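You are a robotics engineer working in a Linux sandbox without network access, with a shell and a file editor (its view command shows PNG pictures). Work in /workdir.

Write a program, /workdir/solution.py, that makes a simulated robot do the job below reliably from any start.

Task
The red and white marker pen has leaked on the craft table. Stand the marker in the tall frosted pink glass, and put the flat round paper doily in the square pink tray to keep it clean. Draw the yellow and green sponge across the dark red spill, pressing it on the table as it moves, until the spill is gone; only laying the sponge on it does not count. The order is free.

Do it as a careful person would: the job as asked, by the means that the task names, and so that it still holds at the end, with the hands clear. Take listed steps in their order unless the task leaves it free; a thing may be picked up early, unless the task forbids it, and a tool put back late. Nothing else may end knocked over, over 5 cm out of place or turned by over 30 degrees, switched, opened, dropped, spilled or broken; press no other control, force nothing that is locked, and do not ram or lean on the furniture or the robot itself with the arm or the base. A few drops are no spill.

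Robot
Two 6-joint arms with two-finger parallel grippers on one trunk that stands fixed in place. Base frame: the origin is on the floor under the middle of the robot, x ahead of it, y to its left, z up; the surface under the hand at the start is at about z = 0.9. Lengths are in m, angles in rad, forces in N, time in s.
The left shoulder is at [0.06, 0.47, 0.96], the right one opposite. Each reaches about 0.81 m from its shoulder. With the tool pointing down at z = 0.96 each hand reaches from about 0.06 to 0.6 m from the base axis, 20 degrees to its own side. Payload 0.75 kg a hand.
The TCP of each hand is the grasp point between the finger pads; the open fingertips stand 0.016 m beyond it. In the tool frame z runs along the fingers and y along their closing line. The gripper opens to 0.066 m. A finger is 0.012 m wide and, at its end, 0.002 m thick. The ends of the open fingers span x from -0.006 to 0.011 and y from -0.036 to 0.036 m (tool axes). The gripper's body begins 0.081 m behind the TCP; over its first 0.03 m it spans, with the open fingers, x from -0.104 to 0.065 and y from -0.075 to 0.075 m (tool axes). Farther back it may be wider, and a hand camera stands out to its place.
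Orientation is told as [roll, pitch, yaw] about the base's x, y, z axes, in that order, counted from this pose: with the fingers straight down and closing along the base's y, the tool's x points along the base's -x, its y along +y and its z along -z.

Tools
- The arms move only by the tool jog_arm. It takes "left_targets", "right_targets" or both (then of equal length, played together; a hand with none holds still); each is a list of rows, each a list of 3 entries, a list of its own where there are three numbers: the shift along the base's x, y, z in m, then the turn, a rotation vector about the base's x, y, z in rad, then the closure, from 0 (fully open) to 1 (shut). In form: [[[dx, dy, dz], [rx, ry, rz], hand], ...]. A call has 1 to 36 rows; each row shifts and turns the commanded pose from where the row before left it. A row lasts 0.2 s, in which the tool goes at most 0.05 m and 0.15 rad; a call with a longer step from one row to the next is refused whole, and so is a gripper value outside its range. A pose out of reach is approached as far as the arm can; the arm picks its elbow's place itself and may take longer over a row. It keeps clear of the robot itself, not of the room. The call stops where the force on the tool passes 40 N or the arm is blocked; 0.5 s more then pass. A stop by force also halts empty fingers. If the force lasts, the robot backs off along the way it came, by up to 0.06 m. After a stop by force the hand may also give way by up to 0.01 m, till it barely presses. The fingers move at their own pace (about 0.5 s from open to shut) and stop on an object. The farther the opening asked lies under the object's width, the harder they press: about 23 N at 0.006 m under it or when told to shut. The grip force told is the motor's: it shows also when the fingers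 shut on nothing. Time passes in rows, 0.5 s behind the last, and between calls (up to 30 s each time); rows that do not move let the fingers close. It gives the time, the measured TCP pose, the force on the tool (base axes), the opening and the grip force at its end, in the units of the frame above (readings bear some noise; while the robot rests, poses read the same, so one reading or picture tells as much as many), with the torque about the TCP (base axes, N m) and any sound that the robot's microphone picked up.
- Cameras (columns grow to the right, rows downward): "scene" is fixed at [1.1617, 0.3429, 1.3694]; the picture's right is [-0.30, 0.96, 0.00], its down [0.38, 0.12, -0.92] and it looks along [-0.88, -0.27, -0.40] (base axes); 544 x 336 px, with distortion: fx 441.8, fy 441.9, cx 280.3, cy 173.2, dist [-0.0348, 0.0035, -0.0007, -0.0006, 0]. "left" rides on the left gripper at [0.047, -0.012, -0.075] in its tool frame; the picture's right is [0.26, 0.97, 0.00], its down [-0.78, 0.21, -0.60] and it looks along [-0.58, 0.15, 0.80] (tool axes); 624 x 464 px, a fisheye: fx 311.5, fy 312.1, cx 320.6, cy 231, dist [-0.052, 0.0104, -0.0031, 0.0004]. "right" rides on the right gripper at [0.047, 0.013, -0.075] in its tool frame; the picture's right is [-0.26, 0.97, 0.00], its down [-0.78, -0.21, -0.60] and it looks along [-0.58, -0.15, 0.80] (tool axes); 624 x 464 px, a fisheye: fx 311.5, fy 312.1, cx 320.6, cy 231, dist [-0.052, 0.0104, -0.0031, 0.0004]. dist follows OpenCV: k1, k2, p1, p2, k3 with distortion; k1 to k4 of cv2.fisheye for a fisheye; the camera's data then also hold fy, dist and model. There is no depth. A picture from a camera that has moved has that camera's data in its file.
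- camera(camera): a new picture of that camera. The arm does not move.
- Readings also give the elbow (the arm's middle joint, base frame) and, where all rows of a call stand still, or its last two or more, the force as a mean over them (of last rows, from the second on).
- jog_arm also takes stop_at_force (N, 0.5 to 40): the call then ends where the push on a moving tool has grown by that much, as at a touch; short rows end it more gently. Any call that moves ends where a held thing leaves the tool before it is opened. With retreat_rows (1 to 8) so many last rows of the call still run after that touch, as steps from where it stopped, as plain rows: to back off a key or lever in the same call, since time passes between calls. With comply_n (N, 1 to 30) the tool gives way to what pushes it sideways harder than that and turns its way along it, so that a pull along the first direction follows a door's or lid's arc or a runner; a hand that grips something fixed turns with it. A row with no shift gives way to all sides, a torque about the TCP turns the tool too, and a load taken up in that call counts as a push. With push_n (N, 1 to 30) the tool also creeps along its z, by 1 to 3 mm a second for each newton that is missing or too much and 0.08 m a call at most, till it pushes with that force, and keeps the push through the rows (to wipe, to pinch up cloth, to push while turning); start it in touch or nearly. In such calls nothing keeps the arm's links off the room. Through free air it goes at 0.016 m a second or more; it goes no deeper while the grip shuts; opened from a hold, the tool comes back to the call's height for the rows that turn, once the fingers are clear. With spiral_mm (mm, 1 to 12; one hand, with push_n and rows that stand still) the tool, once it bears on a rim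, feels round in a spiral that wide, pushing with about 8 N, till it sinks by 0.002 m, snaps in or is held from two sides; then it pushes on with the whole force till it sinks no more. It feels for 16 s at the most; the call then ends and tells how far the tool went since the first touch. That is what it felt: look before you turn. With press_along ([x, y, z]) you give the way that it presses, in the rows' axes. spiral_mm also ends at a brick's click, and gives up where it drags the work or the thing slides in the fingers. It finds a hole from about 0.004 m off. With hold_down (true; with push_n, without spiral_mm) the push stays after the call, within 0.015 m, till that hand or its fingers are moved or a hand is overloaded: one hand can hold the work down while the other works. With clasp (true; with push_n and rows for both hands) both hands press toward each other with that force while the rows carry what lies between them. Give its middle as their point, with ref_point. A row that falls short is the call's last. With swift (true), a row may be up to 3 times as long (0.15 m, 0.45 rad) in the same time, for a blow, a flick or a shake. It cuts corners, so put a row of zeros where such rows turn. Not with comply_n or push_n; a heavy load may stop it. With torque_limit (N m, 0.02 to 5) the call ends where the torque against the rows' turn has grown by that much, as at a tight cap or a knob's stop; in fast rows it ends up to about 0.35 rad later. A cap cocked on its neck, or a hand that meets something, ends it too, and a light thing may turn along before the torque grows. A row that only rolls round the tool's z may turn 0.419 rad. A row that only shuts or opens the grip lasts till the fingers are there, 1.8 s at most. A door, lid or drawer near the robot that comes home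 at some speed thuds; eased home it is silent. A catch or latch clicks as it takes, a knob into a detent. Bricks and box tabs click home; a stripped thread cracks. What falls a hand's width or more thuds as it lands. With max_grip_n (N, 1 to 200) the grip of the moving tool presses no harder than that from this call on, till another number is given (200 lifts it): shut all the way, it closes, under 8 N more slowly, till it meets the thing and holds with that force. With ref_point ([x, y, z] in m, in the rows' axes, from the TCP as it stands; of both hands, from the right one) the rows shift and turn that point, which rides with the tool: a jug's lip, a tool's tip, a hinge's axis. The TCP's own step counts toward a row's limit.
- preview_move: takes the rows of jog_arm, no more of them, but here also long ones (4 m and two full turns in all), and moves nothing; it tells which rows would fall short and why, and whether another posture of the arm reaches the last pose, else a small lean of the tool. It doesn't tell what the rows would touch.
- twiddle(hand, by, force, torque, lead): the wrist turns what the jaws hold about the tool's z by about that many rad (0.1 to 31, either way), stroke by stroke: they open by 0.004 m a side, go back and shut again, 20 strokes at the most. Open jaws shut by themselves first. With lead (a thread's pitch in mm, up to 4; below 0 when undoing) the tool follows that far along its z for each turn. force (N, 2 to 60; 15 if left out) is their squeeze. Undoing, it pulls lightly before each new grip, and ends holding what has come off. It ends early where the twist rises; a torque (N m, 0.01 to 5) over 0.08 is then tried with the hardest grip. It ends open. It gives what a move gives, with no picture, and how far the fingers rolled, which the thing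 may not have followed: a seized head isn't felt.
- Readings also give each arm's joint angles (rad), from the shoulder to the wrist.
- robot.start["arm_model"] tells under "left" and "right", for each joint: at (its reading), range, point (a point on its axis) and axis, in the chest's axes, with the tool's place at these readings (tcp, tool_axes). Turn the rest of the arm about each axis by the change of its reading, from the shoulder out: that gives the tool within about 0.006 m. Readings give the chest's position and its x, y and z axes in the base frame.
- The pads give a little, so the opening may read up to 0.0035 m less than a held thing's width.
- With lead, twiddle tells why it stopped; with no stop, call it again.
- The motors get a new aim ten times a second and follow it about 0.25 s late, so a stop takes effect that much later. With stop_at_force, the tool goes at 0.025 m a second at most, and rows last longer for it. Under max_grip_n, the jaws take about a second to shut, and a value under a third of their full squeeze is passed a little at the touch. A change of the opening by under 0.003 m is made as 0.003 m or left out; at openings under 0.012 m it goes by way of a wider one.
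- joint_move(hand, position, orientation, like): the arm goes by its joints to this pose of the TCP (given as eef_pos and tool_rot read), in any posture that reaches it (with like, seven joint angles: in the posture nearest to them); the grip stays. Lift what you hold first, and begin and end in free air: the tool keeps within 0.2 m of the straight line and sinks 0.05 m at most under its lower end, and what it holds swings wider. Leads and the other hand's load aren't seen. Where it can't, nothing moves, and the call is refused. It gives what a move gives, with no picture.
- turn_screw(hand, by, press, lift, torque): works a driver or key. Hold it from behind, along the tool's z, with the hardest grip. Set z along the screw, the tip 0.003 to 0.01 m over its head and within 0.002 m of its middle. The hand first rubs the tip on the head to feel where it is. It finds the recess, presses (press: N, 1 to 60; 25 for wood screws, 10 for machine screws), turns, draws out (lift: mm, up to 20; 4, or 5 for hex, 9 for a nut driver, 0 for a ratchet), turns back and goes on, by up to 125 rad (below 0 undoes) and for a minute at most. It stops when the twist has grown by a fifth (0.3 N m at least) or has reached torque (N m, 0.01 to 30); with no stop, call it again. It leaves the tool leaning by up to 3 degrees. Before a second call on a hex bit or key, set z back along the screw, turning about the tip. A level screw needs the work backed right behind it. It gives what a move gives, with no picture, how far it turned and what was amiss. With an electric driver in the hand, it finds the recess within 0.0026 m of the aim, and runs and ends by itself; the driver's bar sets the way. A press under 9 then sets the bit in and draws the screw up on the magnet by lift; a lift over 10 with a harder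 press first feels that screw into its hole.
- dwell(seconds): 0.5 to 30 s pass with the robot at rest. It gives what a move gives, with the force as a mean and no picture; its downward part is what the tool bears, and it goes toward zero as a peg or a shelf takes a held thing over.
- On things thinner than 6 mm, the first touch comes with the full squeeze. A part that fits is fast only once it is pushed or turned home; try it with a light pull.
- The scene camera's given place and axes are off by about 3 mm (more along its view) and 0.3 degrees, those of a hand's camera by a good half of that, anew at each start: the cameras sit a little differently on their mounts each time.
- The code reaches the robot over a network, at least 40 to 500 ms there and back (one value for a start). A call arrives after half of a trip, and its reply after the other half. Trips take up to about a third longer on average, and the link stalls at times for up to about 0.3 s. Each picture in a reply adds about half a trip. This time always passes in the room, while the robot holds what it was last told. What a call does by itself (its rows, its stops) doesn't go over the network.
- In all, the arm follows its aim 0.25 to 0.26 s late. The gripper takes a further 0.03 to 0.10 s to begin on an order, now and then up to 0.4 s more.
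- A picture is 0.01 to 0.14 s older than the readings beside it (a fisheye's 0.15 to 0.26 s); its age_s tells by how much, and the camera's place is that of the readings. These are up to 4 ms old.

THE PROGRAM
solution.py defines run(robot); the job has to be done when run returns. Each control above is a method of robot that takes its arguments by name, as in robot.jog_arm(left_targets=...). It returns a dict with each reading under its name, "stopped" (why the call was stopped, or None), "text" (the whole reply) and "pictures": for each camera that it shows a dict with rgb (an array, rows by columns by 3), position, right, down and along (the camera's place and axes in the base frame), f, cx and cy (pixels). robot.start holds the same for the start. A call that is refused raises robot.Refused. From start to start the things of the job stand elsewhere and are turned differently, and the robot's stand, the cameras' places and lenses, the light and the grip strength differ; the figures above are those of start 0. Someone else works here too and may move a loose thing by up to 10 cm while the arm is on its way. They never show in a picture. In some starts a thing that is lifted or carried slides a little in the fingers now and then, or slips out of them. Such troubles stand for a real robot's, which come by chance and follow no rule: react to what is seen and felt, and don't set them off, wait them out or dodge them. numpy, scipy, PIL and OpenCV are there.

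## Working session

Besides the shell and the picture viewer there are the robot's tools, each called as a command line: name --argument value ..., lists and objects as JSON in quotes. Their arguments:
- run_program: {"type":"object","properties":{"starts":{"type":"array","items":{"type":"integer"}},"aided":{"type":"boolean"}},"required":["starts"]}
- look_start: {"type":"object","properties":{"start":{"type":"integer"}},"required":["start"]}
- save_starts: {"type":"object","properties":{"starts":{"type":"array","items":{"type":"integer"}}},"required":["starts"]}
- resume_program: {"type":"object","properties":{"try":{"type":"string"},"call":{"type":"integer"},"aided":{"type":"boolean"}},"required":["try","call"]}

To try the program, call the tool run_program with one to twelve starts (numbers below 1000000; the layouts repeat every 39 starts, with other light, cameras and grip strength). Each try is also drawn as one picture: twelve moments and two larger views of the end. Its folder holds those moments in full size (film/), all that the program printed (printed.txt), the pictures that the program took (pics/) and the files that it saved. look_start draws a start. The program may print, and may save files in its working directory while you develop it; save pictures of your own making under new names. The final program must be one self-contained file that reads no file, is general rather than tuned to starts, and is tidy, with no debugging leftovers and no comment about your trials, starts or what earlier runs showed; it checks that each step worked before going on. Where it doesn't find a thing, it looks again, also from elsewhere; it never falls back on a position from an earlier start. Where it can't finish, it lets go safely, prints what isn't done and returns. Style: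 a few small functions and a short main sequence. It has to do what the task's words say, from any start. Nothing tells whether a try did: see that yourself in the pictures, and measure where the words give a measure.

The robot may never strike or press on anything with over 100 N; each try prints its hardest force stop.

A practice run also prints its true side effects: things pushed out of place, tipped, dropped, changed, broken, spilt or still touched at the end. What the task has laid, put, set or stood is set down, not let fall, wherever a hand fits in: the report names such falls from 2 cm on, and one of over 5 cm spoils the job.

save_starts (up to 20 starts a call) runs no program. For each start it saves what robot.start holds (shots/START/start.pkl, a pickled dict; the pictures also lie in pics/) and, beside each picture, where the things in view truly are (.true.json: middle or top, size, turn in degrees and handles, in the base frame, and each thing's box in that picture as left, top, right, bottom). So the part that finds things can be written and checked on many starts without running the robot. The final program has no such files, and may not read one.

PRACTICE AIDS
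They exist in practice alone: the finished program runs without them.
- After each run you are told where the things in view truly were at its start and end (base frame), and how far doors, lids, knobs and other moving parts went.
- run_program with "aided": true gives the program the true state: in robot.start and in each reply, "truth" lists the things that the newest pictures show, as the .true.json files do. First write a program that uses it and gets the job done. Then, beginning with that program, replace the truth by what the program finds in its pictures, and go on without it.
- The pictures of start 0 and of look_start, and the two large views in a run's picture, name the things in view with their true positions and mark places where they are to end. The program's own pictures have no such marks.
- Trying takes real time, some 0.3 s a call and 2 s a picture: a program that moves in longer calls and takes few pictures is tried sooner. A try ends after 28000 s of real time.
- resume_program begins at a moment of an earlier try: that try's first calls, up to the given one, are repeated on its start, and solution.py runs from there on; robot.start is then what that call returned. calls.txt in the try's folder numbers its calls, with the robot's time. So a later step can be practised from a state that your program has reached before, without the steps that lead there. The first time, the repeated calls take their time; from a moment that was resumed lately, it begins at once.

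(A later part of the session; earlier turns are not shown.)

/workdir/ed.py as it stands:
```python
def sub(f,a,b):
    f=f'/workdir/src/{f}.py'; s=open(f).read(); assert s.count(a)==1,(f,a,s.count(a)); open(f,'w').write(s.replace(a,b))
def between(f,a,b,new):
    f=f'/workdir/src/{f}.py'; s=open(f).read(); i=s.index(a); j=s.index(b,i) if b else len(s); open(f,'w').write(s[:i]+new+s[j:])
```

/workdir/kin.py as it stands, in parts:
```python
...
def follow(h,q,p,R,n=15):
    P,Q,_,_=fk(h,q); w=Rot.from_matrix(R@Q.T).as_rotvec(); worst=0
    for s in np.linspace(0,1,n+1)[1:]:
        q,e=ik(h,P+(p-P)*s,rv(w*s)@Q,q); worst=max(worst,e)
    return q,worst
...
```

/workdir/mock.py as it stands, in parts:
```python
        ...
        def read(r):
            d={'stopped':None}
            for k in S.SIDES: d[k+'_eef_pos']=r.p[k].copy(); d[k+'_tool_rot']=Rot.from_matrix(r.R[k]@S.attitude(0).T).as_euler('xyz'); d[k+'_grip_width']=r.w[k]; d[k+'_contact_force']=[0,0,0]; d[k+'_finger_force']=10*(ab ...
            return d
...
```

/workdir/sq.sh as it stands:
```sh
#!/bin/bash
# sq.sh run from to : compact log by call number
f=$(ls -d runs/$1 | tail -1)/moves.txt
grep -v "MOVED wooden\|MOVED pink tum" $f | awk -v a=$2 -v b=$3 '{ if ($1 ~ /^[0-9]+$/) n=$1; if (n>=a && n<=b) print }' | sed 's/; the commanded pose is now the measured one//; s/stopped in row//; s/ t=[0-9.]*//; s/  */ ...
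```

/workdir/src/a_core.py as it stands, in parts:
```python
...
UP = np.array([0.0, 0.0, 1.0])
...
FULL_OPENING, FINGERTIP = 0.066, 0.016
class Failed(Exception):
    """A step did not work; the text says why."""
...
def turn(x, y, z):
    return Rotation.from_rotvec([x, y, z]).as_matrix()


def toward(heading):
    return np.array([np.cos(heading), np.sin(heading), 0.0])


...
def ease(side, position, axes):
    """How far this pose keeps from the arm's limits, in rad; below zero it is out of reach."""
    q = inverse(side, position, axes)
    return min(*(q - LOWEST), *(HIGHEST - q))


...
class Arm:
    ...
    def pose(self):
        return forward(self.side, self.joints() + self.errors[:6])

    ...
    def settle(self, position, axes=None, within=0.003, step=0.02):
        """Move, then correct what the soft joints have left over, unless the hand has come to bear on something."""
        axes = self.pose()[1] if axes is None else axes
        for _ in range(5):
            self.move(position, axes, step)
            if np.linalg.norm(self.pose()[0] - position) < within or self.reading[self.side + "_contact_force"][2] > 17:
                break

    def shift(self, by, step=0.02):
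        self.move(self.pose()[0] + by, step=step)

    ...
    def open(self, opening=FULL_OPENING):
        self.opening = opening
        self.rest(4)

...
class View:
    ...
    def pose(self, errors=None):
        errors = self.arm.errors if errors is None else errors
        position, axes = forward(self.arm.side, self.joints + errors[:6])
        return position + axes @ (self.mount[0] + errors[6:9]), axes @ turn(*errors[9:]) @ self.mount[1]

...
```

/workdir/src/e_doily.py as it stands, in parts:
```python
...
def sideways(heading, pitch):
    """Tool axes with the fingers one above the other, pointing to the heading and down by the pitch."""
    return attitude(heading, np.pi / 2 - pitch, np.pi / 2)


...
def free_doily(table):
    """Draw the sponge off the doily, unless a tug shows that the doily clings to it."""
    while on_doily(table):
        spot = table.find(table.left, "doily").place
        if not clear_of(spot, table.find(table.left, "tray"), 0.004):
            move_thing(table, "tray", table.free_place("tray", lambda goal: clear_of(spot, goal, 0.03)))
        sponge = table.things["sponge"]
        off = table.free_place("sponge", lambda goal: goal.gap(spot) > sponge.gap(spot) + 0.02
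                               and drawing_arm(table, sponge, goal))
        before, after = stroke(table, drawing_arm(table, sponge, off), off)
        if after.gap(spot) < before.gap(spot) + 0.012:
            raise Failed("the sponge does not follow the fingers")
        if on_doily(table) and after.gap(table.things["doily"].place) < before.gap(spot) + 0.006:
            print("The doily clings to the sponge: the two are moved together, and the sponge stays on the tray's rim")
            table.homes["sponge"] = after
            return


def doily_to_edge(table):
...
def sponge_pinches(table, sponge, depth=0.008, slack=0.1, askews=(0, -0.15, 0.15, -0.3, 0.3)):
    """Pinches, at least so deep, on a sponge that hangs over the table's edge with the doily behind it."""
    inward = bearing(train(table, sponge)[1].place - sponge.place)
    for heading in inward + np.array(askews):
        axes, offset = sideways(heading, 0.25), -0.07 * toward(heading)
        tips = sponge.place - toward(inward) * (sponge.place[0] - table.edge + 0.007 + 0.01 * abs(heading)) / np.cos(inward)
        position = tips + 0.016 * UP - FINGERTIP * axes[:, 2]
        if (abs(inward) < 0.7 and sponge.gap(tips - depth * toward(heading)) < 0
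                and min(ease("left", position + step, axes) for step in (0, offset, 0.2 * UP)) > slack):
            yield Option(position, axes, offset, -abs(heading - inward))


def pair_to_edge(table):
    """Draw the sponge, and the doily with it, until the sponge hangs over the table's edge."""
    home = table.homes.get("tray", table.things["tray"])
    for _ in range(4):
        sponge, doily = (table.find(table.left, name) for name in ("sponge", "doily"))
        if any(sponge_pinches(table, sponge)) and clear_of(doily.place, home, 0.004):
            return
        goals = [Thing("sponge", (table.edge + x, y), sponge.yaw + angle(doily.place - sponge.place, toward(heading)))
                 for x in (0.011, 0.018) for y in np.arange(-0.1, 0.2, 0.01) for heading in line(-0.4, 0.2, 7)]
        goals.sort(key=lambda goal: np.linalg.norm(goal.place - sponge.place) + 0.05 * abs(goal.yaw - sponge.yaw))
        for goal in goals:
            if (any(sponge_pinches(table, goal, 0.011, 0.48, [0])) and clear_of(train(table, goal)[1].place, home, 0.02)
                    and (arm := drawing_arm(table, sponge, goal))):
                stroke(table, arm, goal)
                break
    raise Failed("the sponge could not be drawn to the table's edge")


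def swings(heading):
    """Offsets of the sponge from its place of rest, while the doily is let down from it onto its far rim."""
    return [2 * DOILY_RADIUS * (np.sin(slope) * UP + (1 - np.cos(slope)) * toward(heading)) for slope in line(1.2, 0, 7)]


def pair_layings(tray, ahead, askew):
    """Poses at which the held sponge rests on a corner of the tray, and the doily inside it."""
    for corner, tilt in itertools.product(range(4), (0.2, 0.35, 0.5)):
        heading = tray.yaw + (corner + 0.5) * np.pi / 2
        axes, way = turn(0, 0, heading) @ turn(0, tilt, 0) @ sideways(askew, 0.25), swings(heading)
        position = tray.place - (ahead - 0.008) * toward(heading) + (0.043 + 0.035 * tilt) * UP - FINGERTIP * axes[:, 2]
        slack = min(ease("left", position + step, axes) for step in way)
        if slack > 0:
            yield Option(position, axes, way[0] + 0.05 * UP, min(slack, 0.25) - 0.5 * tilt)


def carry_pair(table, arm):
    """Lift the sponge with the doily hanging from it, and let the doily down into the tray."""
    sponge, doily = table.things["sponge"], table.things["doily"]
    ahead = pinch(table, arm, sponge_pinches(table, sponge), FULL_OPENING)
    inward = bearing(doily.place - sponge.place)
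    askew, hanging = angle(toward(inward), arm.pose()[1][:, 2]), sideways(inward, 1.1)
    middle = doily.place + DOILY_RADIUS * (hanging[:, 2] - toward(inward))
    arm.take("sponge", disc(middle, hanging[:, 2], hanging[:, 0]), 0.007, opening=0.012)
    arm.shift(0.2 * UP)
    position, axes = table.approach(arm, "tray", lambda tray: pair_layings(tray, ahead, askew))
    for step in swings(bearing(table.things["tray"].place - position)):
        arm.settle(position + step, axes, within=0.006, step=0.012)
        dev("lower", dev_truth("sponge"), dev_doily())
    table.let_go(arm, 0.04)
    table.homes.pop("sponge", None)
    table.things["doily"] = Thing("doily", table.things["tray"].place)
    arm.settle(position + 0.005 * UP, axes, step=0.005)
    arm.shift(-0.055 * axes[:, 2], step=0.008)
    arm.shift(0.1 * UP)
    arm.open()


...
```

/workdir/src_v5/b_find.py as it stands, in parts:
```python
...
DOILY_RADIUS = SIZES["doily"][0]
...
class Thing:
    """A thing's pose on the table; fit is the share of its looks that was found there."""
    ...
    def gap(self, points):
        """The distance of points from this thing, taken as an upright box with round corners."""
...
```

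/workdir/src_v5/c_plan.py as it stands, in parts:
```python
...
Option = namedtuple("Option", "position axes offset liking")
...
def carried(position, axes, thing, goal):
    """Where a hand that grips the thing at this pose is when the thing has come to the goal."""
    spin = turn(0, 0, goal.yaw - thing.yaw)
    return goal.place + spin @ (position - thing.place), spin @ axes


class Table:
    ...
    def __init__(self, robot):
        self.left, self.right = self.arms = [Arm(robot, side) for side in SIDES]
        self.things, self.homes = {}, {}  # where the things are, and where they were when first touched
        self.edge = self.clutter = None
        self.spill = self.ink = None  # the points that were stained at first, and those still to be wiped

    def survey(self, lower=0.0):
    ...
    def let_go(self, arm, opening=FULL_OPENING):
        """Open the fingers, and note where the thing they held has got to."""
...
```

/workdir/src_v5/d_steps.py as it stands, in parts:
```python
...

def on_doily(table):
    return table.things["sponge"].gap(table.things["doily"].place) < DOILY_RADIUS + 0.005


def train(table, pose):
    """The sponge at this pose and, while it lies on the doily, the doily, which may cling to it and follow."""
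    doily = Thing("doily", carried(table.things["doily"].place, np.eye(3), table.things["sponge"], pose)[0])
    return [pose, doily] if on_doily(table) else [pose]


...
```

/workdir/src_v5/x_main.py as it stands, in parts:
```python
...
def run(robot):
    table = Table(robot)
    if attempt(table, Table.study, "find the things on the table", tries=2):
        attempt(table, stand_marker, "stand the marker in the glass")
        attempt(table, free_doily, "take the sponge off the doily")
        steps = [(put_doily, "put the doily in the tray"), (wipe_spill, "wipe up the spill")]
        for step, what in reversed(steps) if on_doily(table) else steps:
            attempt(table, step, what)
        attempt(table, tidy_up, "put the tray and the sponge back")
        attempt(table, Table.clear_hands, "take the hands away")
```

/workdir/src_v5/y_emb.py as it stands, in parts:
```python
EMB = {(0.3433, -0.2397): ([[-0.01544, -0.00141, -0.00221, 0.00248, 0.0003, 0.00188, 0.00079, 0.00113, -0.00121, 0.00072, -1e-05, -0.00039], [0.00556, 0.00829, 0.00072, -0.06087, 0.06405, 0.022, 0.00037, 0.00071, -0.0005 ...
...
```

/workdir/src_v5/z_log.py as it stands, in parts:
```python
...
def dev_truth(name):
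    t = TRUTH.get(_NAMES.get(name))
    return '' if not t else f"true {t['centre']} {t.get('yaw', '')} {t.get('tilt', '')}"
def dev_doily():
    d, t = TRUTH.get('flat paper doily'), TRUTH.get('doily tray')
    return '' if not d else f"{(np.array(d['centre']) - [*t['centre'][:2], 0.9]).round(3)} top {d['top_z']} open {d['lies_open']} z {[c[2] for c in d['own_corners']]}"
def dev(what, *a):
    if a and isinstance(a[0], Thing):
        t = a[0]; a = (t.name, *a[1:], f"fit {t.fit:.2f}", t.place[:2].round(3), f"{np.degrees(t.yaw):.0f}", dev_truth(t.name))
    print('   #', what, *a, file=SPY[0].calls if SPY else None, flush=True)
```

```bash
cd /workdir; c() { sed 's/; the commanded.*//; s/ t=[0-9.]*//; s/  */ /g; s/\[ /[/g; s/, / /g' | cut -c1-150; }; f=runs/039_start44/moves.txt; n=$(grep -n "held thing" $f | head -1 | cut -d: -f1); sed -n "$((n-8)),$((n+22))p" $f | c; echo ----; f=runs/039_start51/moves.txt; grep -n "r t=.* w 0.0 " $f | head -2 | c; n=$(grep -n "r t=.* w 0.0 " $f | head -1 | cut -d: -f1); sed -n "$((n-14)),$((n+8))p" $f | c; echo; grep -E "# (fit (sponge|doily)|route|best)" $f | c | head -24
```

```text
226 l 1 [0.4087 0.1794 0.9513] [0.01 -0.01 -1. ] F [-8.9 6.3 -2.3] w 0.035 0.0 
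227 l 1 [0.4084 0.1796 0.9478] [-0. 0. -1.] F [-14.4 11.3 -4.6] w 0.035 0.2 
228 l 3 [0.4119 0.1764 0.9289] [0. -0.01 -1. ] F [2.7 -3.1 6.1] w 0.035 0.1 
229 l 1 [0.4104 0.1782 0.9239] [0. -0. -1.] F [2.2 -2.1 6.4] w 0.035 0.0 
230 l 4 [0.4104 0.1786 0.9236] [0.01 0. -1. ] F [3.6 -3.0 8.6] w 0.0037 20.2 
231 l 2 [0.4081 0.181 0.9269] [-0.01 0.02 -1. ] F [-9.4 6.0 -4.8] w 0.0036 19.9 
232 l 2 [0.4094 0.1798 0.9324] [-0.01 0.02 -1. ] F [-4.6 3.0 -6.7] w 0.0031 20.0 
233 l 1 [0.4106 0.1787 0.9348] [-0. 0.01 -1. ] F [6.1 -5.0 -3.3] w 0.0031 19.5 
234 l 8 [0.374 0.0814 0.9526] [0.04 -0.02 -1. ] F [-5.6 4.5 -2.7] w 0.0 15.6 stopped in row 8 (left hand): the held thing left the tool
235 l 4 [0.3743 0.0807 0.9529] [0.04 -0.03 -1. ] F [-2.4 3.3 -2.1] w 0.025 0.1 
236 l 3 [0.3722 0.0822 0.9978] [0.02 -0. -1. ] F [-1.1 2.5 -8.9] w 0.025 0.1 
237 l 4 [0.3725 0.0817 1.0003] [0.02 -0.01 -1. ] F [-0.6 2.2 -7.0] w 0.0656 0.0 
238 l 3 [0.3603 0.0981 1.1091] [0.03 -0.02 -1. ] F [-8.2 8.8 -11.0] w 0.0656 0.0 
239 l 26 [0.2846 0.4511 1.2088] [-0.06 0.03 -1. ] F [2.3 -2.1 -8.1] w 0.0656 0.0 
240 l 11 [0.2365 0.0376 1.1189] [0.08 -0.19 -0.98] F [-7.6 17.0 -10.0] w 0.0656 0.2 
241 l 2 [0.2367 0.0364 1.119 ] [0.08 -0.19 -0.98] F [-7.3 17.6 -10.5] w 0.0656 0.1 
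242 camera left
 # fit doily 1 0.13 fit 0.59 [0.262 -0.021] 0 true [0.26 -0.022 0.9] 
243 l 6 [0.3918 0.1751 1.108 ] [0. -0.01 -1. ] F [-16.5 13.3 -13.8] w 0.0656 0.1 
244 l 2 [0.392 0.175 1.1079] [0. -0. -1.] F [-16.1 13.2 -12.9] w 0.0656 0.1 
245 camera left
 # fit tray 1 0.13 fit 0.79 [0.411 0.2 ] -10 true [0.408 0.201 0.911] 80.0 0
246 l 2 [0.4047 0.2051 1.1239] [-0.02 0.01 -1. ] F [-4.6 2.7 -10.0] w 0.0656 0.1 
247 l 2 [0.4045 0.2052 1.1245] [-0.02 0.01 -1. ] F [-4.1 2.3 -9.6] w 0.0656 0.1 
248 camera left
 # fit tray 1 0.13 fit 0.80 [0.411 0.2 ] -10 true [0.408 0.201 0.911] 80.0 0
249 l 4 [0.4041 0.206 1.1266] [-0.02 0.01 -1. ] F [-6.7 3.9 -10.0] w 0.0347 0.1 
 # best 1.35 [0.3839 0.1078 0.924 ] [-0. 0. -1.]
250 l 21 [0.3796 0.1116 1.0876] [-0.05 0.02 -1. ] F [-18.7 20.7 -14.4] w 0.0347 0.1 
251 l 3 [0.386 0.107 0.9806] [-0.03 0.02 -1. ] F [16.6 -17.2 2.7] w 0.0347 0.1 
252 l 2 [0.3857 0.1066 0.9805] [-0.02 0.02 -1. ] F [16.8 -16.7 3.7] w 0.0347 0.1 
----
93:83 r 4 [0.3045 -0.1656 0.9204] [0.37 0.23 -0.9 ] F [3.3 2.7 3.6] w 0.0 19.0 
74 camera right
 # fit marker 1 0.13 fit 0.77 [0.351 -0.135] -148 true [0.344 -0.135 0.909] -147.0 0
 # best 0.7 [0.3043 -0.164 0.9222] [0.37 0.23 -0.9 ]
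75 r 5 [0.2859 -0.1751 1.0768] [0.35 0.21 -0.91] F [8.4 12.1 6.9] w 0.045 0.1 
76 r 3 [0.2797 -0.1802 0.9866] [0.39 0.25 -0.89] F [0.9 1.3 7.5] w 0.045 0.0 
77 r 2 [0.2797 -0.1803 0.9848] [0.39 0.25 -0.89] F [0.9 1.0 7.1] w 0.045 0.2 
78 camera right
 # fit marker 1 0 fit 0.61 [0.358 -0.13 ] -146 true [0.344 -0.135 0.909] -147.0 0
 # fit marker 1 0.05 fit 0.65 [0.362 -0.129] -147 true [0.344 -0.135 0.909] -147.0 0
 # MOVED marker pen [0.344 -0.135 0.909] [0.36 -0.196 0.91] -147.0 -145.0
79 r 3 [0.2994 -0.1691 0.9397] [0.36 0.22 -0.91] F [-8.3 -10.6 -1.1] w 0.045 0.1 
80 r 1 [0.3052 -0.1629 0.9478] [0.37 0.23 -0.9 ] F [-9.0 -11.4 -3.3] w 0.045 0.0 
81 r 3 [0.3083 -0.1607 0.9287] [0.37 0.24 -0.9 ] F [0.9 2.7 7.8] w 0.045 0.0 
82 r 1 [0.3051 -0.1654 0.9215] [0.37 0.23 -0.9 ] F [2.6 4.9 6.2] w 0.045 0.1 
83 r 4 [0.3045 -0.1656 0.9204] [0.37 0.23 -0.9 ] F [3.3 2.7 3.6] w 0.0 19.0 
84 r 4 [0.3045 -0.1657 0.9202] [0.37 0.23 -0.9 ] F [1.1 2.4 0.6] w 0.025 0.1 
85 r 3 [0.2829 -0.1813 0.9649] [0.35 0.2 -0.91] F [1.1 -1.4 -9.9] w 0.025 0.1 
86 r 4 [0.2825 -0.1815 0.9656] [0.35 0.2 -0.91] F [1.1 1.8 1.1] w 0.0657 0.0 
87 r 4 [0.2819 -0.1766 1.1207] [0.36 0.21 -0.91] F [-1.4 -2.2 -9.6] w 0.0657 0.0 
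88 r 8 [0.2813 -0.4488 1.2071] [0.02 0.01 -1. ] F [-8.8 -0.2 -15.2] w 0.0657 0.0 
89 r 6 [0.4198 -0.312 1.1475] [-0.01 -0. -1. ] F [-15.6 -7.0 -10.8] w 0.0657 0.0 
90 r 2 [0.4208 -0.3109 1.147 ] [-0.01 -0. -1. ] F [-16.0 -6.6 -10.8] w 0.0657 0.0 
91 camera right

 # best 0.7 [0.3038 -0.1633 0.9222] [0.37 0.22 -0.9 ]
 # best 0.7 [0.3043 -0.164 0.9222] [0.37 0.23 -0.9 ]
 # best 0.7 [0.3207 -0.227 0.9222] [0.36 0.25 -0.9 ]
 # best 0.7 [0.3203 -0.2278 0.9222] [0.36 0.25 -0.9 ]
 # best 1.15 [0.4197 -0.2981 1.0387] [0.67 -0.61 -0.42]
 # fit doily 1 0.13 fit 0.93 [0.435 0.051] 0 true [0.43 0.05 0.9] 
 # route [0.322 0.05 0.9 ]
 # best 0.82 [0.2965 -0.0311 0.9438] [0.55 -0.15 -0.83]
 # fit sponge 1 0 fit 0.57 [0.318 -0.022] -90 true [0.317 -0.021 0.916] 
 # fit sponge 1 0.05 fit 0.54 [0.326 -0.022] -90 true [0.317 -0.021 0.916] 
 # fit doily 1 0.13 fit 0.93 [0.435 0.051] 0 true [0.43 0.05 0.9] 
 # route [0.322 0.05 0.9 ]
 # best 0.91 [0.3218 0.0041 0.9434] [0.29 0.08 -0.96]
 # fit sponge 1 0 fit 0.66 [0.321 -0.022] -90 true [0.317 -0.021 0.916] 
 # fit sponge 1 0.05 fit 0.66 [0.321 -0.022] -90 true [0.317 -0.021 0.916] 
 # fit sponge 1 0.13 fit 0.79 [0.319 -0.119] -90 true [0.314 -0.117 0.916] 
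 # fit doily 1 0.13 fit 0.94 [0.435 0.051] 0 true [0.43 0.05 0.9] 
 # route [0.322 0.05 0.9 ]
 # best 0.66 [0.4389 0.0461 0.9185] [0.18 -0.24 -0.96]
 # fit doily 1 0 fit 0.64 [0.437 0.05 ] 0 true [0.43 0.05 0.9] 
 # fit doily 1 0.05 fit 0.64 [0.437 0.05 ] 0 true [0.43 0.05 0.9] 
 # fit doily 1 0.13 fit 0.61 [0.312 0.054] 0 true [0.307 0.052 0.9] 
 # fit doily 1 0.13 fit 0.56 [0.313 0.054] 0 true [0.307 0.052 0.9] 
 # best 0.64 [0.2525 0.0535 0.904 ] [0.97 0. -0.25]
```

```bash
cd /workdir; python3 - <<'E'
from ed import *
sub('c_plan','''        self.edge = self.clutter = None
''','''        self.edge = self.clutter = None
        self.may_cling = True  # until the doily and the sponge have been seen apart
''')
sub('d_steps','''def on_doily(table):
    return table.things["sponge"].gap(table.things["doily"].place) < DOILY_RADIUS + 0.005


def train(table, pose):
    """The sponge at this pose and, while it lies on the doily, the doily, which may cling to it and follow."""
    doily = Thing("doily", carried(table.things["doily"].place, np.eye(3), table.things["sponge"], pose)[0])
    return [pose, doily] if on_doily(table) else [pose]
''','''def paired(table):
    """Whether the sponge lies on the doily, which may then cling to it."""
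    return table.may_cling and table.things["sponge"].gap(table.things["doily"].place) < DOILY_RADIUS + 0.005


def trailing(table, pose):
    """Where a doily that clings to the sponge is when the sponge has come to this pose."""
    return Thing("doily", carried(table.things["doily"].place, np.eye(3), table.things["sponge"], pose)[0])


def train(table, pose):
    return [pose, trailing(table, pose)] if paired(table) else [pose]
''')
import re
for f in ('e_doily','x_main'):
    p=f'/workdir/src/{f}.py'; s=open(p).read(); s=s.replace('on_doily(table)','paired(table)').replace('train(table, sponge)[1]','trailing(table, sponge)').replace('train(table, goal)[1]','trailing(table, goal)'); open(p,'w').write(s)
sub('e_doily','''            table.homes["sponge"] = after
            return
''','''            table.homes["sponge"] = after
            return
    table.may_cling = False
''')
sub('e_doily','''        if any(sponge_pinches(table, sponge)) and clear_of''','''        if not paired(table):
            raise Failed("the doily has come off the sponge")
        if any(sponge_pinches(table, sponge)) and clear_of''')
between('e_doily','def pair_layings','def carry_pair','''def pair_layings(tray, ahead, askew):
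    """Poses with the doily in the tray and the sponge over a corner, so steep that it slides off the opened fingers."""
    for corner, tilt in itertools.product(range(4), (0.4, 0.5, 0.6)):
        heading = tray.yaw + (corner + 0.5) * np.pi / 2
        axes, way = turn(0, 0, heading) @ turn(0, tilt, 0) @ sideways(askew, 0.25), swings(heading)
        tips = tray.place - (ahead - 0.04 * tilt) * toward(heading) + (0.043 + 0.035 * tilt) * UP
        position = tips - FINGERTIP * axes[:, 2]
        slack = min(ease("left", position + step, axes) for step in way)
        if slack > 0:
            yield Option(position, axes, way[0] + 0.05 * UP, min(slack, 0.25) - abs(tilt - 0.5))


''')
sub('e_doily','''    table.let_go(arm, 0.04)
    table.homes.pop("sponge", None)
    table.things["doily"] = Thing("doily", table.things["tray"].place)
    arm.settle(position + 0.005 * UP, axes, step=0.005)
    arm.shift(-0.055 * axes[:, 2], step=0.008)
    arm.shift(0.1 * UP)
    arm.open()
''','''    table.let_go(arm)
    dev("open", dev_truth("sponge"), dev_doily())
    table.homes.pop("sponge", None)
    table.things["doily"] = Thing("doily", table.things["tray"].place)
    arm.shift(-0.05 * axes[:, 2] - 0.01 * UP, step=0.008)
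    dev("back", dev_truth("sponge"), dev_doily())
    arm.shift(0.1 * UP)
''')
E
grep -n "on_doily" src/[a-e]_*.py src/x_main.py; sed -i 's/on_doily/paired/' src/x_e1[45].py; ./mk.sh x_e15; L=3,8,34,35,37,38 python3 mock.py 0 | cut -c1-220; cat src/y_emb.py | cut -c1-200; cat emb.py | head -20
```

```text
 3  calls 210 y[]  tray[0.12 0.05]  r[ 0.3  -0.09] W r[ 0.47 -0.12]  r[ 0.4  -0.17]  r[ 0.5  -0.15]  r[ 0.41 -0.23]  r[ 0.3  -0.09] D r[ 0.25 -0.08]  tray[-0.12 -0.05]  | limit 0.2 glass 0.091
 8  calls 196 y[]  r[ 0.33 -0.06] W r[ 0.52 -0.09]  r[ 0.45 -0.18]  r[ 0.6  -0.09]  r[ 0.46 -0.13]  r[ 0.34 -0.06] D r[ 0.29 -0.06]  | limit 0.15 glass 0.061
34  calls 188 y[]  r[ 0.33 -0.09] W r[ 0.51 -0.14]  r[ 0.58 -0.12]  r[ 0.42 -0.2 ]  r[ 0.6  -0.17]  r[ 0.34 -0.09] D r[ 0.29 -0.01]  | limit 0.13 glass 0.109
35  calls 218 y[]  tray[0.02 0.06]  r[ 0.28 -0.06] W r[ 0.47 -0.1 ]  r[ 0.38 -0.21]  r[ 0.52 -0.07]  r[ 0.28 -0.06] D r[ 0.25 -0.06]  tray[-0.02 -0.06]  | limit 0.2 glass 0.036
37  calls 162 y[]  r[ 0.28 -0.07] W r[ 0.5  -0.09]  r[ 0.38 -0.19]  r[ 0.28 -0.07] D r[ 0.25 -0.06]  | limit 0.2 glass 0.063
38  calls 189 y[]  l[ 0.32 -0.06] W r[ 0.51 -0.1 ]  r[ 0.6  -0.07]  r[ 0.46 -0.13]  r[ 0.55 -0.13]  r[ 0.34 -0.06] D r[ 0.3  -0.04]  | limit 0.1 glass 0.063


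EMB = {(0.3433, -0.2397): ([[-0.01544, -0.00141, -0.00221, 0.00248, 0.0003, 0.00188, 0.00079, 0.00113, -0.00121, 0.00072, -1e-05, -0.00039], [0.00556, 0.00829, 0.00072, -0.06087, 0.06405, 0.022, 0.000
def embedded(robot):
    table = Table(robot); errors, things = EMB[min(EMB, key=lambda k: np.hypot(*np.subtract(k, robot.start["right_eef_pos"][:2])))]
    for arm, e in zip(table.arms, errors): arm.errors = np.array(e)
    table.things = {k: Thing(k, v[0], v[1]) for k, v in things.items()}
    d = table.things["doily"].place; table.edge = d[0] - 0.15
    g = grid(d + (0.02, -0.22, 0), d + (0.15, -0.1, 0), 0.004).reshape(-1, 3); c = d + (0.085, -0.16, 0)
    table.spill = table.ink = table.clutter = g[np.hypot((g - c)[:, 0] / 0.055, (g - c)[:, 1] / 0.039) < 1]
    for arm in table.arms: arm.park()
    return table
"""write src/y_emb.py: calibrations and places of earlier runs, for experiments only"""
import pickle,glob,numpy as np,sys
out={}
for d in sorted(glob.glob('/workdir/runs/016_*')+glob.glob('/workdir/runs/02[34]_*')):
    try: L=pickle.load(open(d+'/log.pkl','rb'))
    except Exception: continue
    if len(L)<17 or not L[16].get('things'): continue
    e=L[16]; n=int(d.split('start')[1]); key=[tuple(pickle.load(open(f'/workdir/shots/{n}/start.pkl','rb'))['right_eef_pos'][:2])] if n<39 else None
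    if not key: continue
    out[key[0]]=([a.round(5).tolist() for a in e['errors']],{k:(v[1].round(4).tolist(),round(float(v[2]),3)) for k,v in e['things'].items()})
open('/workdir/src/y_emb.py','w').write(f'''

EMB = {out}
def embedded(robot):
    table = Table(robot); errors, things = EMB[min(EMB, key=lambda k: np.hypot(*np.subtract(k, robot.start["right_eef_pos"][:2])))]
    for arm, e in zip(table.arms, errors): arm.errors = np.array(e)
    table.things = {{k: Thing(k, v[0], v[1]) for k, v in things.items()}}
    d = table.things["doily"].place; table.edge = d[0] - 0.15
    g = grid(d + (0.02, -0.22, 0), d + (0.15, -0.1, 0), 0.004).reshape(-1, 3); c = d + (0.085, -0.16, 0)
    table.spill = table.ink = table.clutter = g[np.hypot((g - c)[:, 0] / 0.055, (g - c)[:, 1] / 0.039) < 1]
```

save_starts --starts '[73,74,76,47,42]'

```text
shots/73: start.pkl, pics/000_scene.true.json, pics/000_right.true.json, pics/000_left.true.json
shots/74: start.pkl, pics/000_scene.true.json, pics/000_right.true.json, pics/000_left.true.json
shots/76: start.pkl, pics/000_scene.true.json, pics/000_right.true.json, pics/000_left.true.json
shots/47: start.pkl, pics/000_scene.true.json, pics/000_right.true.json, pics/000_left.true.json
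shots/42: start.pkl, pics/000_scene.true.json, pics/000_right.true.json, pics/000_left.true.json
```

```bash
cd /workdir; sed -i "s#glob.glob('/workdir/runs/02\[34\]_\*'))#glob.glob('/workdir/runs/02[34]_*')+glob.glob('/workdir/runs/039_*'))#; s#if n<39 else None#if n<39 or n in (73,74,76,47) else None#" emb.py; python3 emb.py; python3 - <<'E'
exec(open('/workdir/src/y_emb.py').read().split('def embedded')[0]); print(list(EMB))
E
sed -i 's/^    free_doily(table); state(.freed.)/    table.homes["sponge"] = table.things["sponge"]; state("start")/' src/x_e15.py; cat src/x_e15.py; ./mk.sh x_e15
```

```text
[(0.3433, -0.2397), (0.2936, -0.1987), (0.3707, -0.3802), (0.3457, -0.2762), (0.3093, -0.282), (0.3419, -0.241), (0.3103, -0.1711), (0.3016, -0.1861), (0.3114, -0.2797), (0.2783, -0.219), (0.3124, -0.2792), (0.2951, -0.1961), (0.418, -0.377)]
[(0.3433, -0.2397), (0.2936, -0.1987), (0.3707, -0.3802), (0.3457, -0.2762), (0.3093, -0.282), (0.3419, -0.241), (0.3103, -0.1711), (0.3016, -0.1861), (0.3114, -0.2797), (0.2783, -0.219), (0.3124, -0.2792), (0.2951, -0.1961), (0.418, -0.377)]

def run(robot):
    table = embedded(robot); table.find(table.right, "sponge"); table.find(table.left, "doily")
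    table.things["marker"] = Thing("standing marker", table.things["glass"].place)
    table.homes["sponge"] = table.things["sponge"]; state("start")
    table.ink = table.ink[:0]
    try: put_doily(table)
    except Failed as e: print(e)
    state('laid'); print(dev_doily()); scene(table)
    table.clear_hands()
```

run_program --starts '[73,74,76,47,38,3]' --aided true

```text
start 73: the program ran to its end; ended at 134 s after 84 calls; force stops 0; side effects: none; picture: runs/041_start73/film.png
truly, at the start (base frame, m): marker pen middle [0.394, -0.342, 0.909], turned 31.0 degrees; pink tumbler top [0.485, -0.51, 0.909], turned -46.0 degrees; flat paper doily middle [0.43, 0.0, 0.9], its own corners [[0.479, 0.069, 0.9], [0.361, 0.049, 0.9], [0.381, -0.07, 0.902], [0.5, -0.049, 0.9]], 100% lying open; doily tray middle [0.54, 0.19, 0.911], turned -92.0 degrees; sponge middle [0.34, -0.059, 0.916]; frosted glass middle [0.485, -0.51, 0.958], turned -46.0 degrees
truly, at the end (base frame, m): marker pen middle [0.394, -0.342, 0.909], turned 31.0 degrees; pink tumbler top [0.485, -0.51, 0.909], turned -46.0 degrees; flat paper doily middle [0.54, 0.182, 0.905], its own corners [[0.616, 0.144, 0.904], [0.579, 0.258, 0.905], [0.466, 0.22, 0.915], [0.501, 0.107, 0.904]], 100% lying open; doily tray middle [0.54, 0.19, 0.911], turned -92.0 degrees; sponge middle [0.476, 0.256, 0.939]; frosted glass middle [0.485, -0.51, 0.958], turned -46.0 degrees
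start sp [ 0.34  -0.059  0.916] 137 do [0.43 0.   0.9 ] 0.903 gap -0.011
laid sp [0.476 0.256 0.939] 55 do [0.54  0.182 0.905] 0.918 gap -0.020
[ 0.    -0.008  0.005] top 0.918 open 1.0 z [0.904, 0.905, 0.915, 0.904]

start 74: the program ran to its end; ended at 155 s after 124 calls; force stops 0; side effects: none; picture: runs/041_start74/film.png
truly, at the start (base frame, m): marker pen middle [0.423, -0.233, 0.909], turned -161.0 degrees; pink tumbler top [0.309, -0.39, 0.909], turned 31.0 degrees; flat paper doily middle [0.38, 0.05, 0.9], its own corners [[0.429, 0.119, 0.9], [0.311, 0.099, 0.9], [0.331, -0.02, 0.9], [0.45, 0.001, 0.9]], 100% lying open; doily tray middle [0.382, 0.235, 0.911], turned 142.0 degrees; sponge middle [0.281, -0.027, 0.916]; frosted glass middle [0.309, -0.39, 0.958], turned 31.0 degrees
truly, at the end (base frame, m): marker pen middle [0.423, -0.233, 0.909], turned -161.0 degrees; pink tumbler top [0.309, -0.39, 0.909], turned 31.0 degrees; flat paper doily middle [0.352, 0.035, 0.9], its own corners [[0.413, 0.095, 0.9], [0.293, 0.095, 0.9], [0.292, -0.025, 0.901], [0.412, -0.025, 0.9]], 100% lying open; doily tray middle [0.375, 0.233, 0.911], turned 139.0 degrees; sponge middle [0.238, -0.013, 0.916]; frosted glass middle [0.309, -0.39, 0.958], turned 31.0 degrees; hanging ribbon middle [0.582, -0.457, 0.921], its own corners [[0.481, -0.392, 0.9], [0.504, -0.362, 0.9], [0.532, -0.497, 0.9], [0.496, -0.488, 0.9]], 54% lying open
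start sp [ 0.281 -0.027  0.916] 72 do [0.38 0.05 0.9 ] 0.902 gap -0.012
the sponge could not be drawn to the table's edge
laid sp [ 0.238 -0.013  0.916] 48 do [0.352 0.035 0.9  ] 0.902 gap -0.013
[-0.023 -0.198  0.   ] top 0.902 open 1.0 z [0.9, 0.9, 0.901, 0.9]

start 76: the program ran to its end; ended at 86 s after 68 calls; force stops 0; side effects: none; picture: runs/041_start76/film.png
truly, at the start (base frame, m): marker pen middle [0.322, -0.267, 0.909], turned -24.0 degrees; pink tumbler top [0.283, -0.372, 0.909], turned -28.0 degrees; flat paper doily middle [0.38, 0.05, 0.9], its own corners [[0.429, 0.119, 0.9], [0.311, 0.099, 0.9], [0.331, -0.02, 0.902], [0.45, 0.001, 0.9]], 100% lying open; doily tray middle [0.379, 0.35, 0.911], turned -79.0 degrees; sponge middle [0.31, -0.053, 0.916]; frosted glass middle [0.283, -0.372, 0.958], turned -28.0 degrees; hanging ribbon middle [0.582, -0.457, 0.921], its own corners [[0.48, -0.392, 0.9], [0.504, -0.362, 0.9], [0.532, -0.497, 0.9], [0.495, -0.488, 0.9]], 54% lying open; doily wreath middle [0.706, -0.592, 0.958], turned 180.0 degrees
truly, at the end (base frame, m): marker pen middle [0.322, -0.267, 0.909], turned -24.0 degrees; pink tumbler top [0.283, -0.372, 0.909], turned -28.0 degrees; flat paper doily middle [0.399, -0.047, 0.9], its own corners [[0.484, -0.051, 0.9], [0.402, 0.037, 0.9], [0.314, -0.044, 0.901], [0.395, -0.132, 0.9]], 100% lying open; doily tray middle [0.379, 0.35, 0.911], turned -79.0 degrees; sponge middle [0.274, -0.045, 0.916]; frosted glass middle [0.283, -0.372, 0.958], turned -28.0 degrees; hanging ribbon middle [0.582, -0.457, 0.921], its own corners [[0.48, -0.392, 0.9], [0.504, -0.362, 0.9], [0.532, -0.497, 0.9], [0.495, -0.488, 0.9]], 54% lying open
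start sp [ 0.31  -0.053  0.916] 60 do [0.38 0.05 0.9 ] 0.902 gap -0.006
the fingers missed the sponge
laid sp [ 0.273 -0.045  0.919] 4 do [ 0.399 -0.047  0.901] 0.908 gap -0.004
[ 0.02  -0.397  0.001] top 0.908 open 1.0 z [0.9, 0.902, 0.908, 0.9]

start 47: the program ran to its end; ended at 118 s after 89 calls; force stops 0; side effects: none; picture: runs/041_start47/film.png
truly, at the start (base frame, m): marker pen middle [0.442, -0.29, 0.909], turned -137.0 degrees; pink tumbler top [0.326, -0.346, 0.909], turned 173.0 degrees; flat paper doily middle [0.43, 0.05, 0.9], its own corners [[0.479, 0.119, 0.9], [0.36, 0.099, 0.9], [0.381, -0.02, 0.902], [0.5, 0.001, 0.9]], 100% lying open; doily tray middle [0.483, 0.241, 0.911], turned 61.0 degrees; sponge middle [0.348, -0.031, 0.916]; frosted glass middle [0.326, -0.346, 0.958], turned 173.0 degrees
truly, at the end (base frame, m): marker pen middle [0.442, -0.29, 0.909], turned -137.0 degrees; pink tumbler top [0.326, -0.346, 0.909], turned 173.0 degrees; flat paper doily middle [0.484, 0.24, 0.905], its own corners [[0.56, 0.277, 0.904], [0.446, 0.316, 0.904], [0.41, 0.202, 0.914], [0.522, 0.163, 0.904]], 100% lying open; doily tray middle [0.483, 0.241, 0.911], turned 61.0 degrees; sponge middle [0.385, 0.213, 0.942]; frosted glass middle [0.326, -0.346, 0.958], turned 173.0 degrees
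start sp [ 0.348 -0.031  0.916] 167 do [0.43 0.05 0.9 ] 0.902 gap -0.014
laid sp [0.385 0.213 0.942] 135 do [0.484 0.24  0.905] 0.915 gap -0.025
[ 0.001 -0.001  0.005] top 0.915 open 1.0 z [0.904, 0.904, 0.914, 0.904]

start 38: the program ran to its end; ended at 104 s after 84 calls; force stops 0; side effects: none; picture: runs/041_start38/film.png
truly, at the start (base frame, m): marker pen middle [0.433, -0.238, 0.909], turned 143.0 degrees; pink tumbler top [0.546, -0.304, 0.909], turned -143.0 degrees; flat paper doily middle [0.43, 0.05, 0.9], its own corners [[0.479, 0.119, 0.9], [0.361, 0.099, 0.9], [0.381, -0.02, 0.901], [0.5, 0.001, 0.9]], 100% lying open; doily tray middle [0.492, 0.306, 0.911], turned -129.0 degrees; sponge middle [0.323, -0.006, 0.916]; frosted glass middle [0.546, -0.304, 0.958], turned -143.0 degrees
truly, at the end (base frame, m): marker pen middle [0.433, -0.238, 0.909], turned 143.0 degrees; pink tumbler top [0.546, -0.304, 0.909], turned -143.0 degrees; flat paper doily middle [0.506, 0.307, 0.904], its own corners [[0.577, 0.354, 0.904], [0.459, 0.378, 0.905], [0.435, 0.261, 0.908], [0.553, 0.237, 0.904]], 100% lying open; doily tray middle [0.492, 0.306, 0.911], turned -129.0 degrees; sponge middle [0.394, 0.295, 0.936]; frosted glass middle [0.546, -0.304, 0.958], turned -143.0 degrees
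start sp [ 0.323 -0.006  0.916] 21 do [0.43 0.05 0.9 ] 0.903 gap -0.010
laid sp [0.394 0.295 0.936] 0 do [0.506 0.307 0.904] 0.911 gap -0.018
[0.014 0.001 0.004] top 0.911 open 1.0 z [0.904, 0.905, 0.908, 0.904]

start 3: the program ran to its end; ended at 114 s after 95 calls; force stops 0; side effects: none; picture: runs/041_start3/film.png
truly, at the start (base frame, m): marker pen middle [0.342, -0.314, 0.909], turned -150.0 degrees; pink tumbler top [0.427, -0.43, 0.909], turned 78.0 degrees; flat paper doily middle [0.38, -0.001, 0.9], its own corners [[0.428, 0.069, 0.9], [0.31, 0.048, 0.9], [0.331, -0.07, 0.904], [0.449, -0.049, 0.9]], 100% lying open; doily tray middle [0.424, 0.119, 0.911], turned -145.0 degrees; sponge middle [0.337, -0.089, 0.917]; frosted glass middle [0.427, -0.43, 0.958], turned 78.0 degrees; hanging ribbon middle [0.582, -0.507, 0.921], its own corners [[0.48, -0.442, 0.9], [0.504, -0.412, 0.9], [0.532, -0.547, 0.9], [0.495, -0.538, 0.9]], 54% lying open
truly, at the end (base frame, m): marker pen middle [0.342, -0.314, 0.909], turned -150.0 degrees; pink tumbler top [0.427, -0.43, 0.909], turned 78.0 degrees; flat paper doily middle [0.333, -0.069, 0.901], its own corners [[0.418, -0.077, 0.9], [0.341, 0.015, 0.9], [0.249, -0.061, 0.905], [0.325, -0.154, 0.9]], 100% lying open; doily tray middle [0.423, 0.093, 0.911], turned -145.0 degrees; sponge middle [0.235, -0.075, 0.917]; frosted glass middle [0.427, -0.43, 0.958], turned 78.0 degrees; hanging ribbon middle [0.582, -0.507, 0.921], its own corners [[0.48, -0.442, 0.9], [0.504, -0.412, 0.9], [0.532, -0.547, 0.9], [0.495, -0.538, 0.9]], 54% lying open
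start sp [ 0.337 -0.089  0.917] 93 do [ 0.38  -0.001  0.9  ] 0.905 gap -0.039
the sponge could not be drawn to the table's edge
laid sp [ 0.235 -0.075  0.917] 31 do [ 0.333 -0.069  0.901] 0.905 gap -0.039
[-0.09  -0.162  0.001] top 0.905 open 1.0 z [0.9, 0.9, 0.905, 0.9]
```

```bash
cd /workdir; for s in 74 3; do echo == $s; ./sq.sh 041_start$s 0 400 'drag|fit (sponge|doily) 1 0.13|best' 110 | tail -19; done; echo == 76; ./sq.sh 041_start76 0 400 . 130 | grep -v "camera" | tail -32 | head -27
```

```text
== 74
 # best 0.96 [0.3154 -0.0313 0.9427] [0.14 -0.05 -0.99]
 # drag [0.268 -0.019] true [0.273 -0.025 0.916] 
 # drag [0.252 -0.01 ] true [0.252 -0.018 0.916] 
 # fit sponge 1 0.13 fit 0.72 [0.248 -0.017] 51 true [0.245 -0.018 0.916] 
 # fit doily 1 0.13 fit 0.67 [0.361 0.038] 0 true [0.358 0.037 0.9] 
 # fit sponge 1 0.13 fit 0.71 [0.248 -0.017] 52 true [0.245 -0.018 0.916] 
 # fit doily 1 0.13 fit 0.76 [0.361 0.038] 0 true [0.358 0.037 0.9] 
 # best 0.96 [0.2373 -0.041 0.9427] [-0.15 0.02 -0.99]
 # drag [0.252 -0.01 ] true [0.244 -0.013 0.914] 
 # fit sponge 1 0.13 fit 0.71 [0.244 -0.012] 50 true [0.241 -0.013 0.916] 
 # fit doily 1 0.13 fit 0.65 [0.359 0.039] 0 true [0.355 0.037 0.9] 
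 # fit sponge 1 0.13 fit 0.71 [0.244 -0.013] 50 true [0.241 -0.013 0.916] 
 # fit doily 1 0.13 fit 0.74 [0.359 0.038] 0 true [0.355 0.037 0.9] 
 # best 0.96 [0.2406 -0.0365 0.9427] [-0.15 0.03 -0.99]
 # drag [0.245 -0.01 ] true [0.24 -0.012 0.914] 
 # fit sponge 1 0.13 fit 0.72 [0.24 -0.013] 48 true [0.238 -0.013 0.916] 
 # fit doily 1 0.13 fit 0.66 [0.356 0.037] 0 true [0.352 0.035 0.9] 
 # fit sponge 1 0.13 fit 0.70 [0.24 -0.013] 48 true [0.238 -0.013 0.916] 
 # fit doily 1 0.13 fit 0.74 [0.356 0.035] 0 true [0.352 0.035 0.9] 
== 3
 # fit sponge 1 0.13 fit 0.73 [0.337 -0.09 ] -90 true [0.337 -0.089 0.917] 
 # fit doily 1 0.13 fit 0.44 [0.382 0. ] 0 true [0.38 -0.001 0.9] 
 # best 0.96 [0.3633 -0.0746 0.9427] [0.15 0. -0.99]
 # drag [0.317 -0.089] true [0.332 -0.088 0.916] 
 # drag [0.294 -0.086] true [0.299 -0.09 0.916] 
 # drag [0.272 -0.083] true [0.272 -0.088 0.916] 
 # drag [0.249 -0.08 ] true [0.247 -0.084 0.916] 
 # fit sponge 1 0.13 fit 0.65 [0.244 -0.083] -146 true [0.243 -0.083 0.917] 
 # fit doily 1 0.13 fit 0.60 [0.343 -0.071] 0 true [0.341 -0.07 0.901] 
 # fit sponge 1 0.13 fit 0.69 [0.243 -0.083] -146 true [0.243 -0.083 0.917] 
 # fit doily 1 0.13 fit 0.51 [0.343 -0.071] 0 true [0.341 -0.07 0.901] 
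 # best 0.96 [0.2583 -0.111 0.9427] [0.08 -0.12 -0.99]
 # drag [0.242 -0.08 ] true [0.237 -0.078 0.916] 
 # fit sponge 1 0.13 fit 0.64 [0.236 -0.075] -150 true [0.235 -0.075 0.917] 
 # fit doily 1 0.13 fit 0.59 [0.335 -0.07 ] 0 true [0.333 -0.069 0.901] 
 # fit sponge 1 0.13 fit 0.69 [0.235 -0.075] -151 true [0.235 -0.075 0.917] 
 # fit doily 1 0.13 fit 0.51 [0.336 -0.07 ] 0 true [0.333 -0.069 0.901] 
 # fit sponge 1 0.13 fit 0.70 [0.235 -0.075] -151 true [0.235 -0.075 0.917] 
 # fit doily 1 0.13 fit 0.53 [0.336 -0.07 ] 0 true [0.333 -0.069 0.901] 
== 76
39 r 4 [0.2638 -0.0544 0.9897] [0.11 0.06 -0.99] F [0.3 -0.5 -7.9] w 0.0659 0.0 
40 r 3 [0.2642 -0.0531 1.1129] [0.12 0.09 -0.99] F [-7.2 -18.4 -11.6] w 0.0659 0.0 
41 r 4 [0.2388 -0.0653 1.1222] [0.02 0.06 -1. ] F [-0.6 0.3 -9.4] w 0.0659 0.0 
42 r 2 [0.2381 -0.066 1.1233] [0.02 0.06 -1. ] F [3.5 7.2 -1.0] w 0.0659 0.1 
 # fit sponge 1 0.13 fit 0.75 [0.243 -0.046] 2 true [0.244 -0.047 0.916] 
44 r 4 [0.349 -0.0932 1.1066] [0.08 0.1 -0.99] F [-13.2 -16.5 -11.3] w 0.0659 0.1 
45 r 2 [0.3494 -0.0934 1.1066] [0.08 0.11 -0.99] F [-13.1 -15.8 -10.1] w 0.0659 0.1 
 # fit doily 1 0.13 fit 0.66 [0.371 -0.042] 0 true [0.369 -0.043 0.9] 
47 r 1 [0.3509 -0.092 1.1202] [0.08 0.11 -0.99] F [-14.6 -18.5 -14.6] w 0.0659 0.0 
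48 r 10 [0.2858 -0.4483 1.1987] [-0.02 -0.01 -1. ] F [1.7 1.1 -8.7] w 0.0659 0.1 
49 l 11 [0.2102 0.0357 1.1277] [0.1 -0.28 -0.95] F [-6.4 17.5 -11.8] w 0.0659 0.0 
50 l 2 [0.2106 0.0337 1.1281] [0.1 -0.28 -0.95] F [-6.5 17.8 -12.1] w 0.0659 0.1 
 # fit sponge 1 0.13 fit 0.68 [0.245 -0.046] 2 true [0.244 -0.047 0.916] 
52 l 4 [0.3369 0.0109 1.0835] [0.15 -0.26 -0.95] F [-13.5 21.8 -13.6] w 0.0659 0.0 
53 l 2 [0.3379 0.0105 1.0836] [0.15 -0.26 -0.95] F [-13.9 21.3 -13.5] w 0.0659 0.1 
 # fit doily 1 0.13 fit 0.66 [0.371 -0.042] 0 true [0.369 -0.043 0.9] 
55 l 4 [0.3381 0.0104 1.0839] [0.15 -0.26 -0.95] F [-12.8 18.4 -12.6] w 0.0659 0.1 
 # best 0.75 [0.2083 -0.0472 0.92 ] [0.97 0.03 -0.25]
56 l 12 [0.1394 -0.0503 1.0828] [0.96 0.02 -0.26] F [-1.9 -6.1 5.8] w 0.0659 0.1 
57 l 3 [0.1393 -0.0505 0.9729] [0.97 0.03 -0.24] F [-0.6 -6.2 3.8] w 0.0659 0.0 
58 l 3 [0.138 -0.0482 0.9187] [0.97 0.03 -0.25] F [0.3 -2.5 3.7] w 0.0659 0.0 
 # MOVED flat paper doily [0.369 -0.043 0.9] [0.396 -0.047 0.9] 
 # MOVED sponge [0.244 -0.047 0.916] [0.272 -0.045 0.916] 
59 l 6 [0.2045 -0.0462 0.9005] [0.97 0.03 -0.25] F [-3.3 -23.1 -6.2] w 0.0659 0.1 
60 l 2 [0.2098 -0.0461 0.9151] [0.97 0.03 -0.25] F [-2.1 -9.8 -7.0] w 0.0659 0.0 
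61 l 1 [0.21 -0.0465 0.9192] [0.97 0.03 -0.25] F [0.0 -0.1 -7.4] w 0.0659 0.0 
62 l 4 [0.21 -0.0471 0.9241] [0.97 0.03 -0.25] F [-0.1 1.4 -5.0] w 0.0118 0.6 
```

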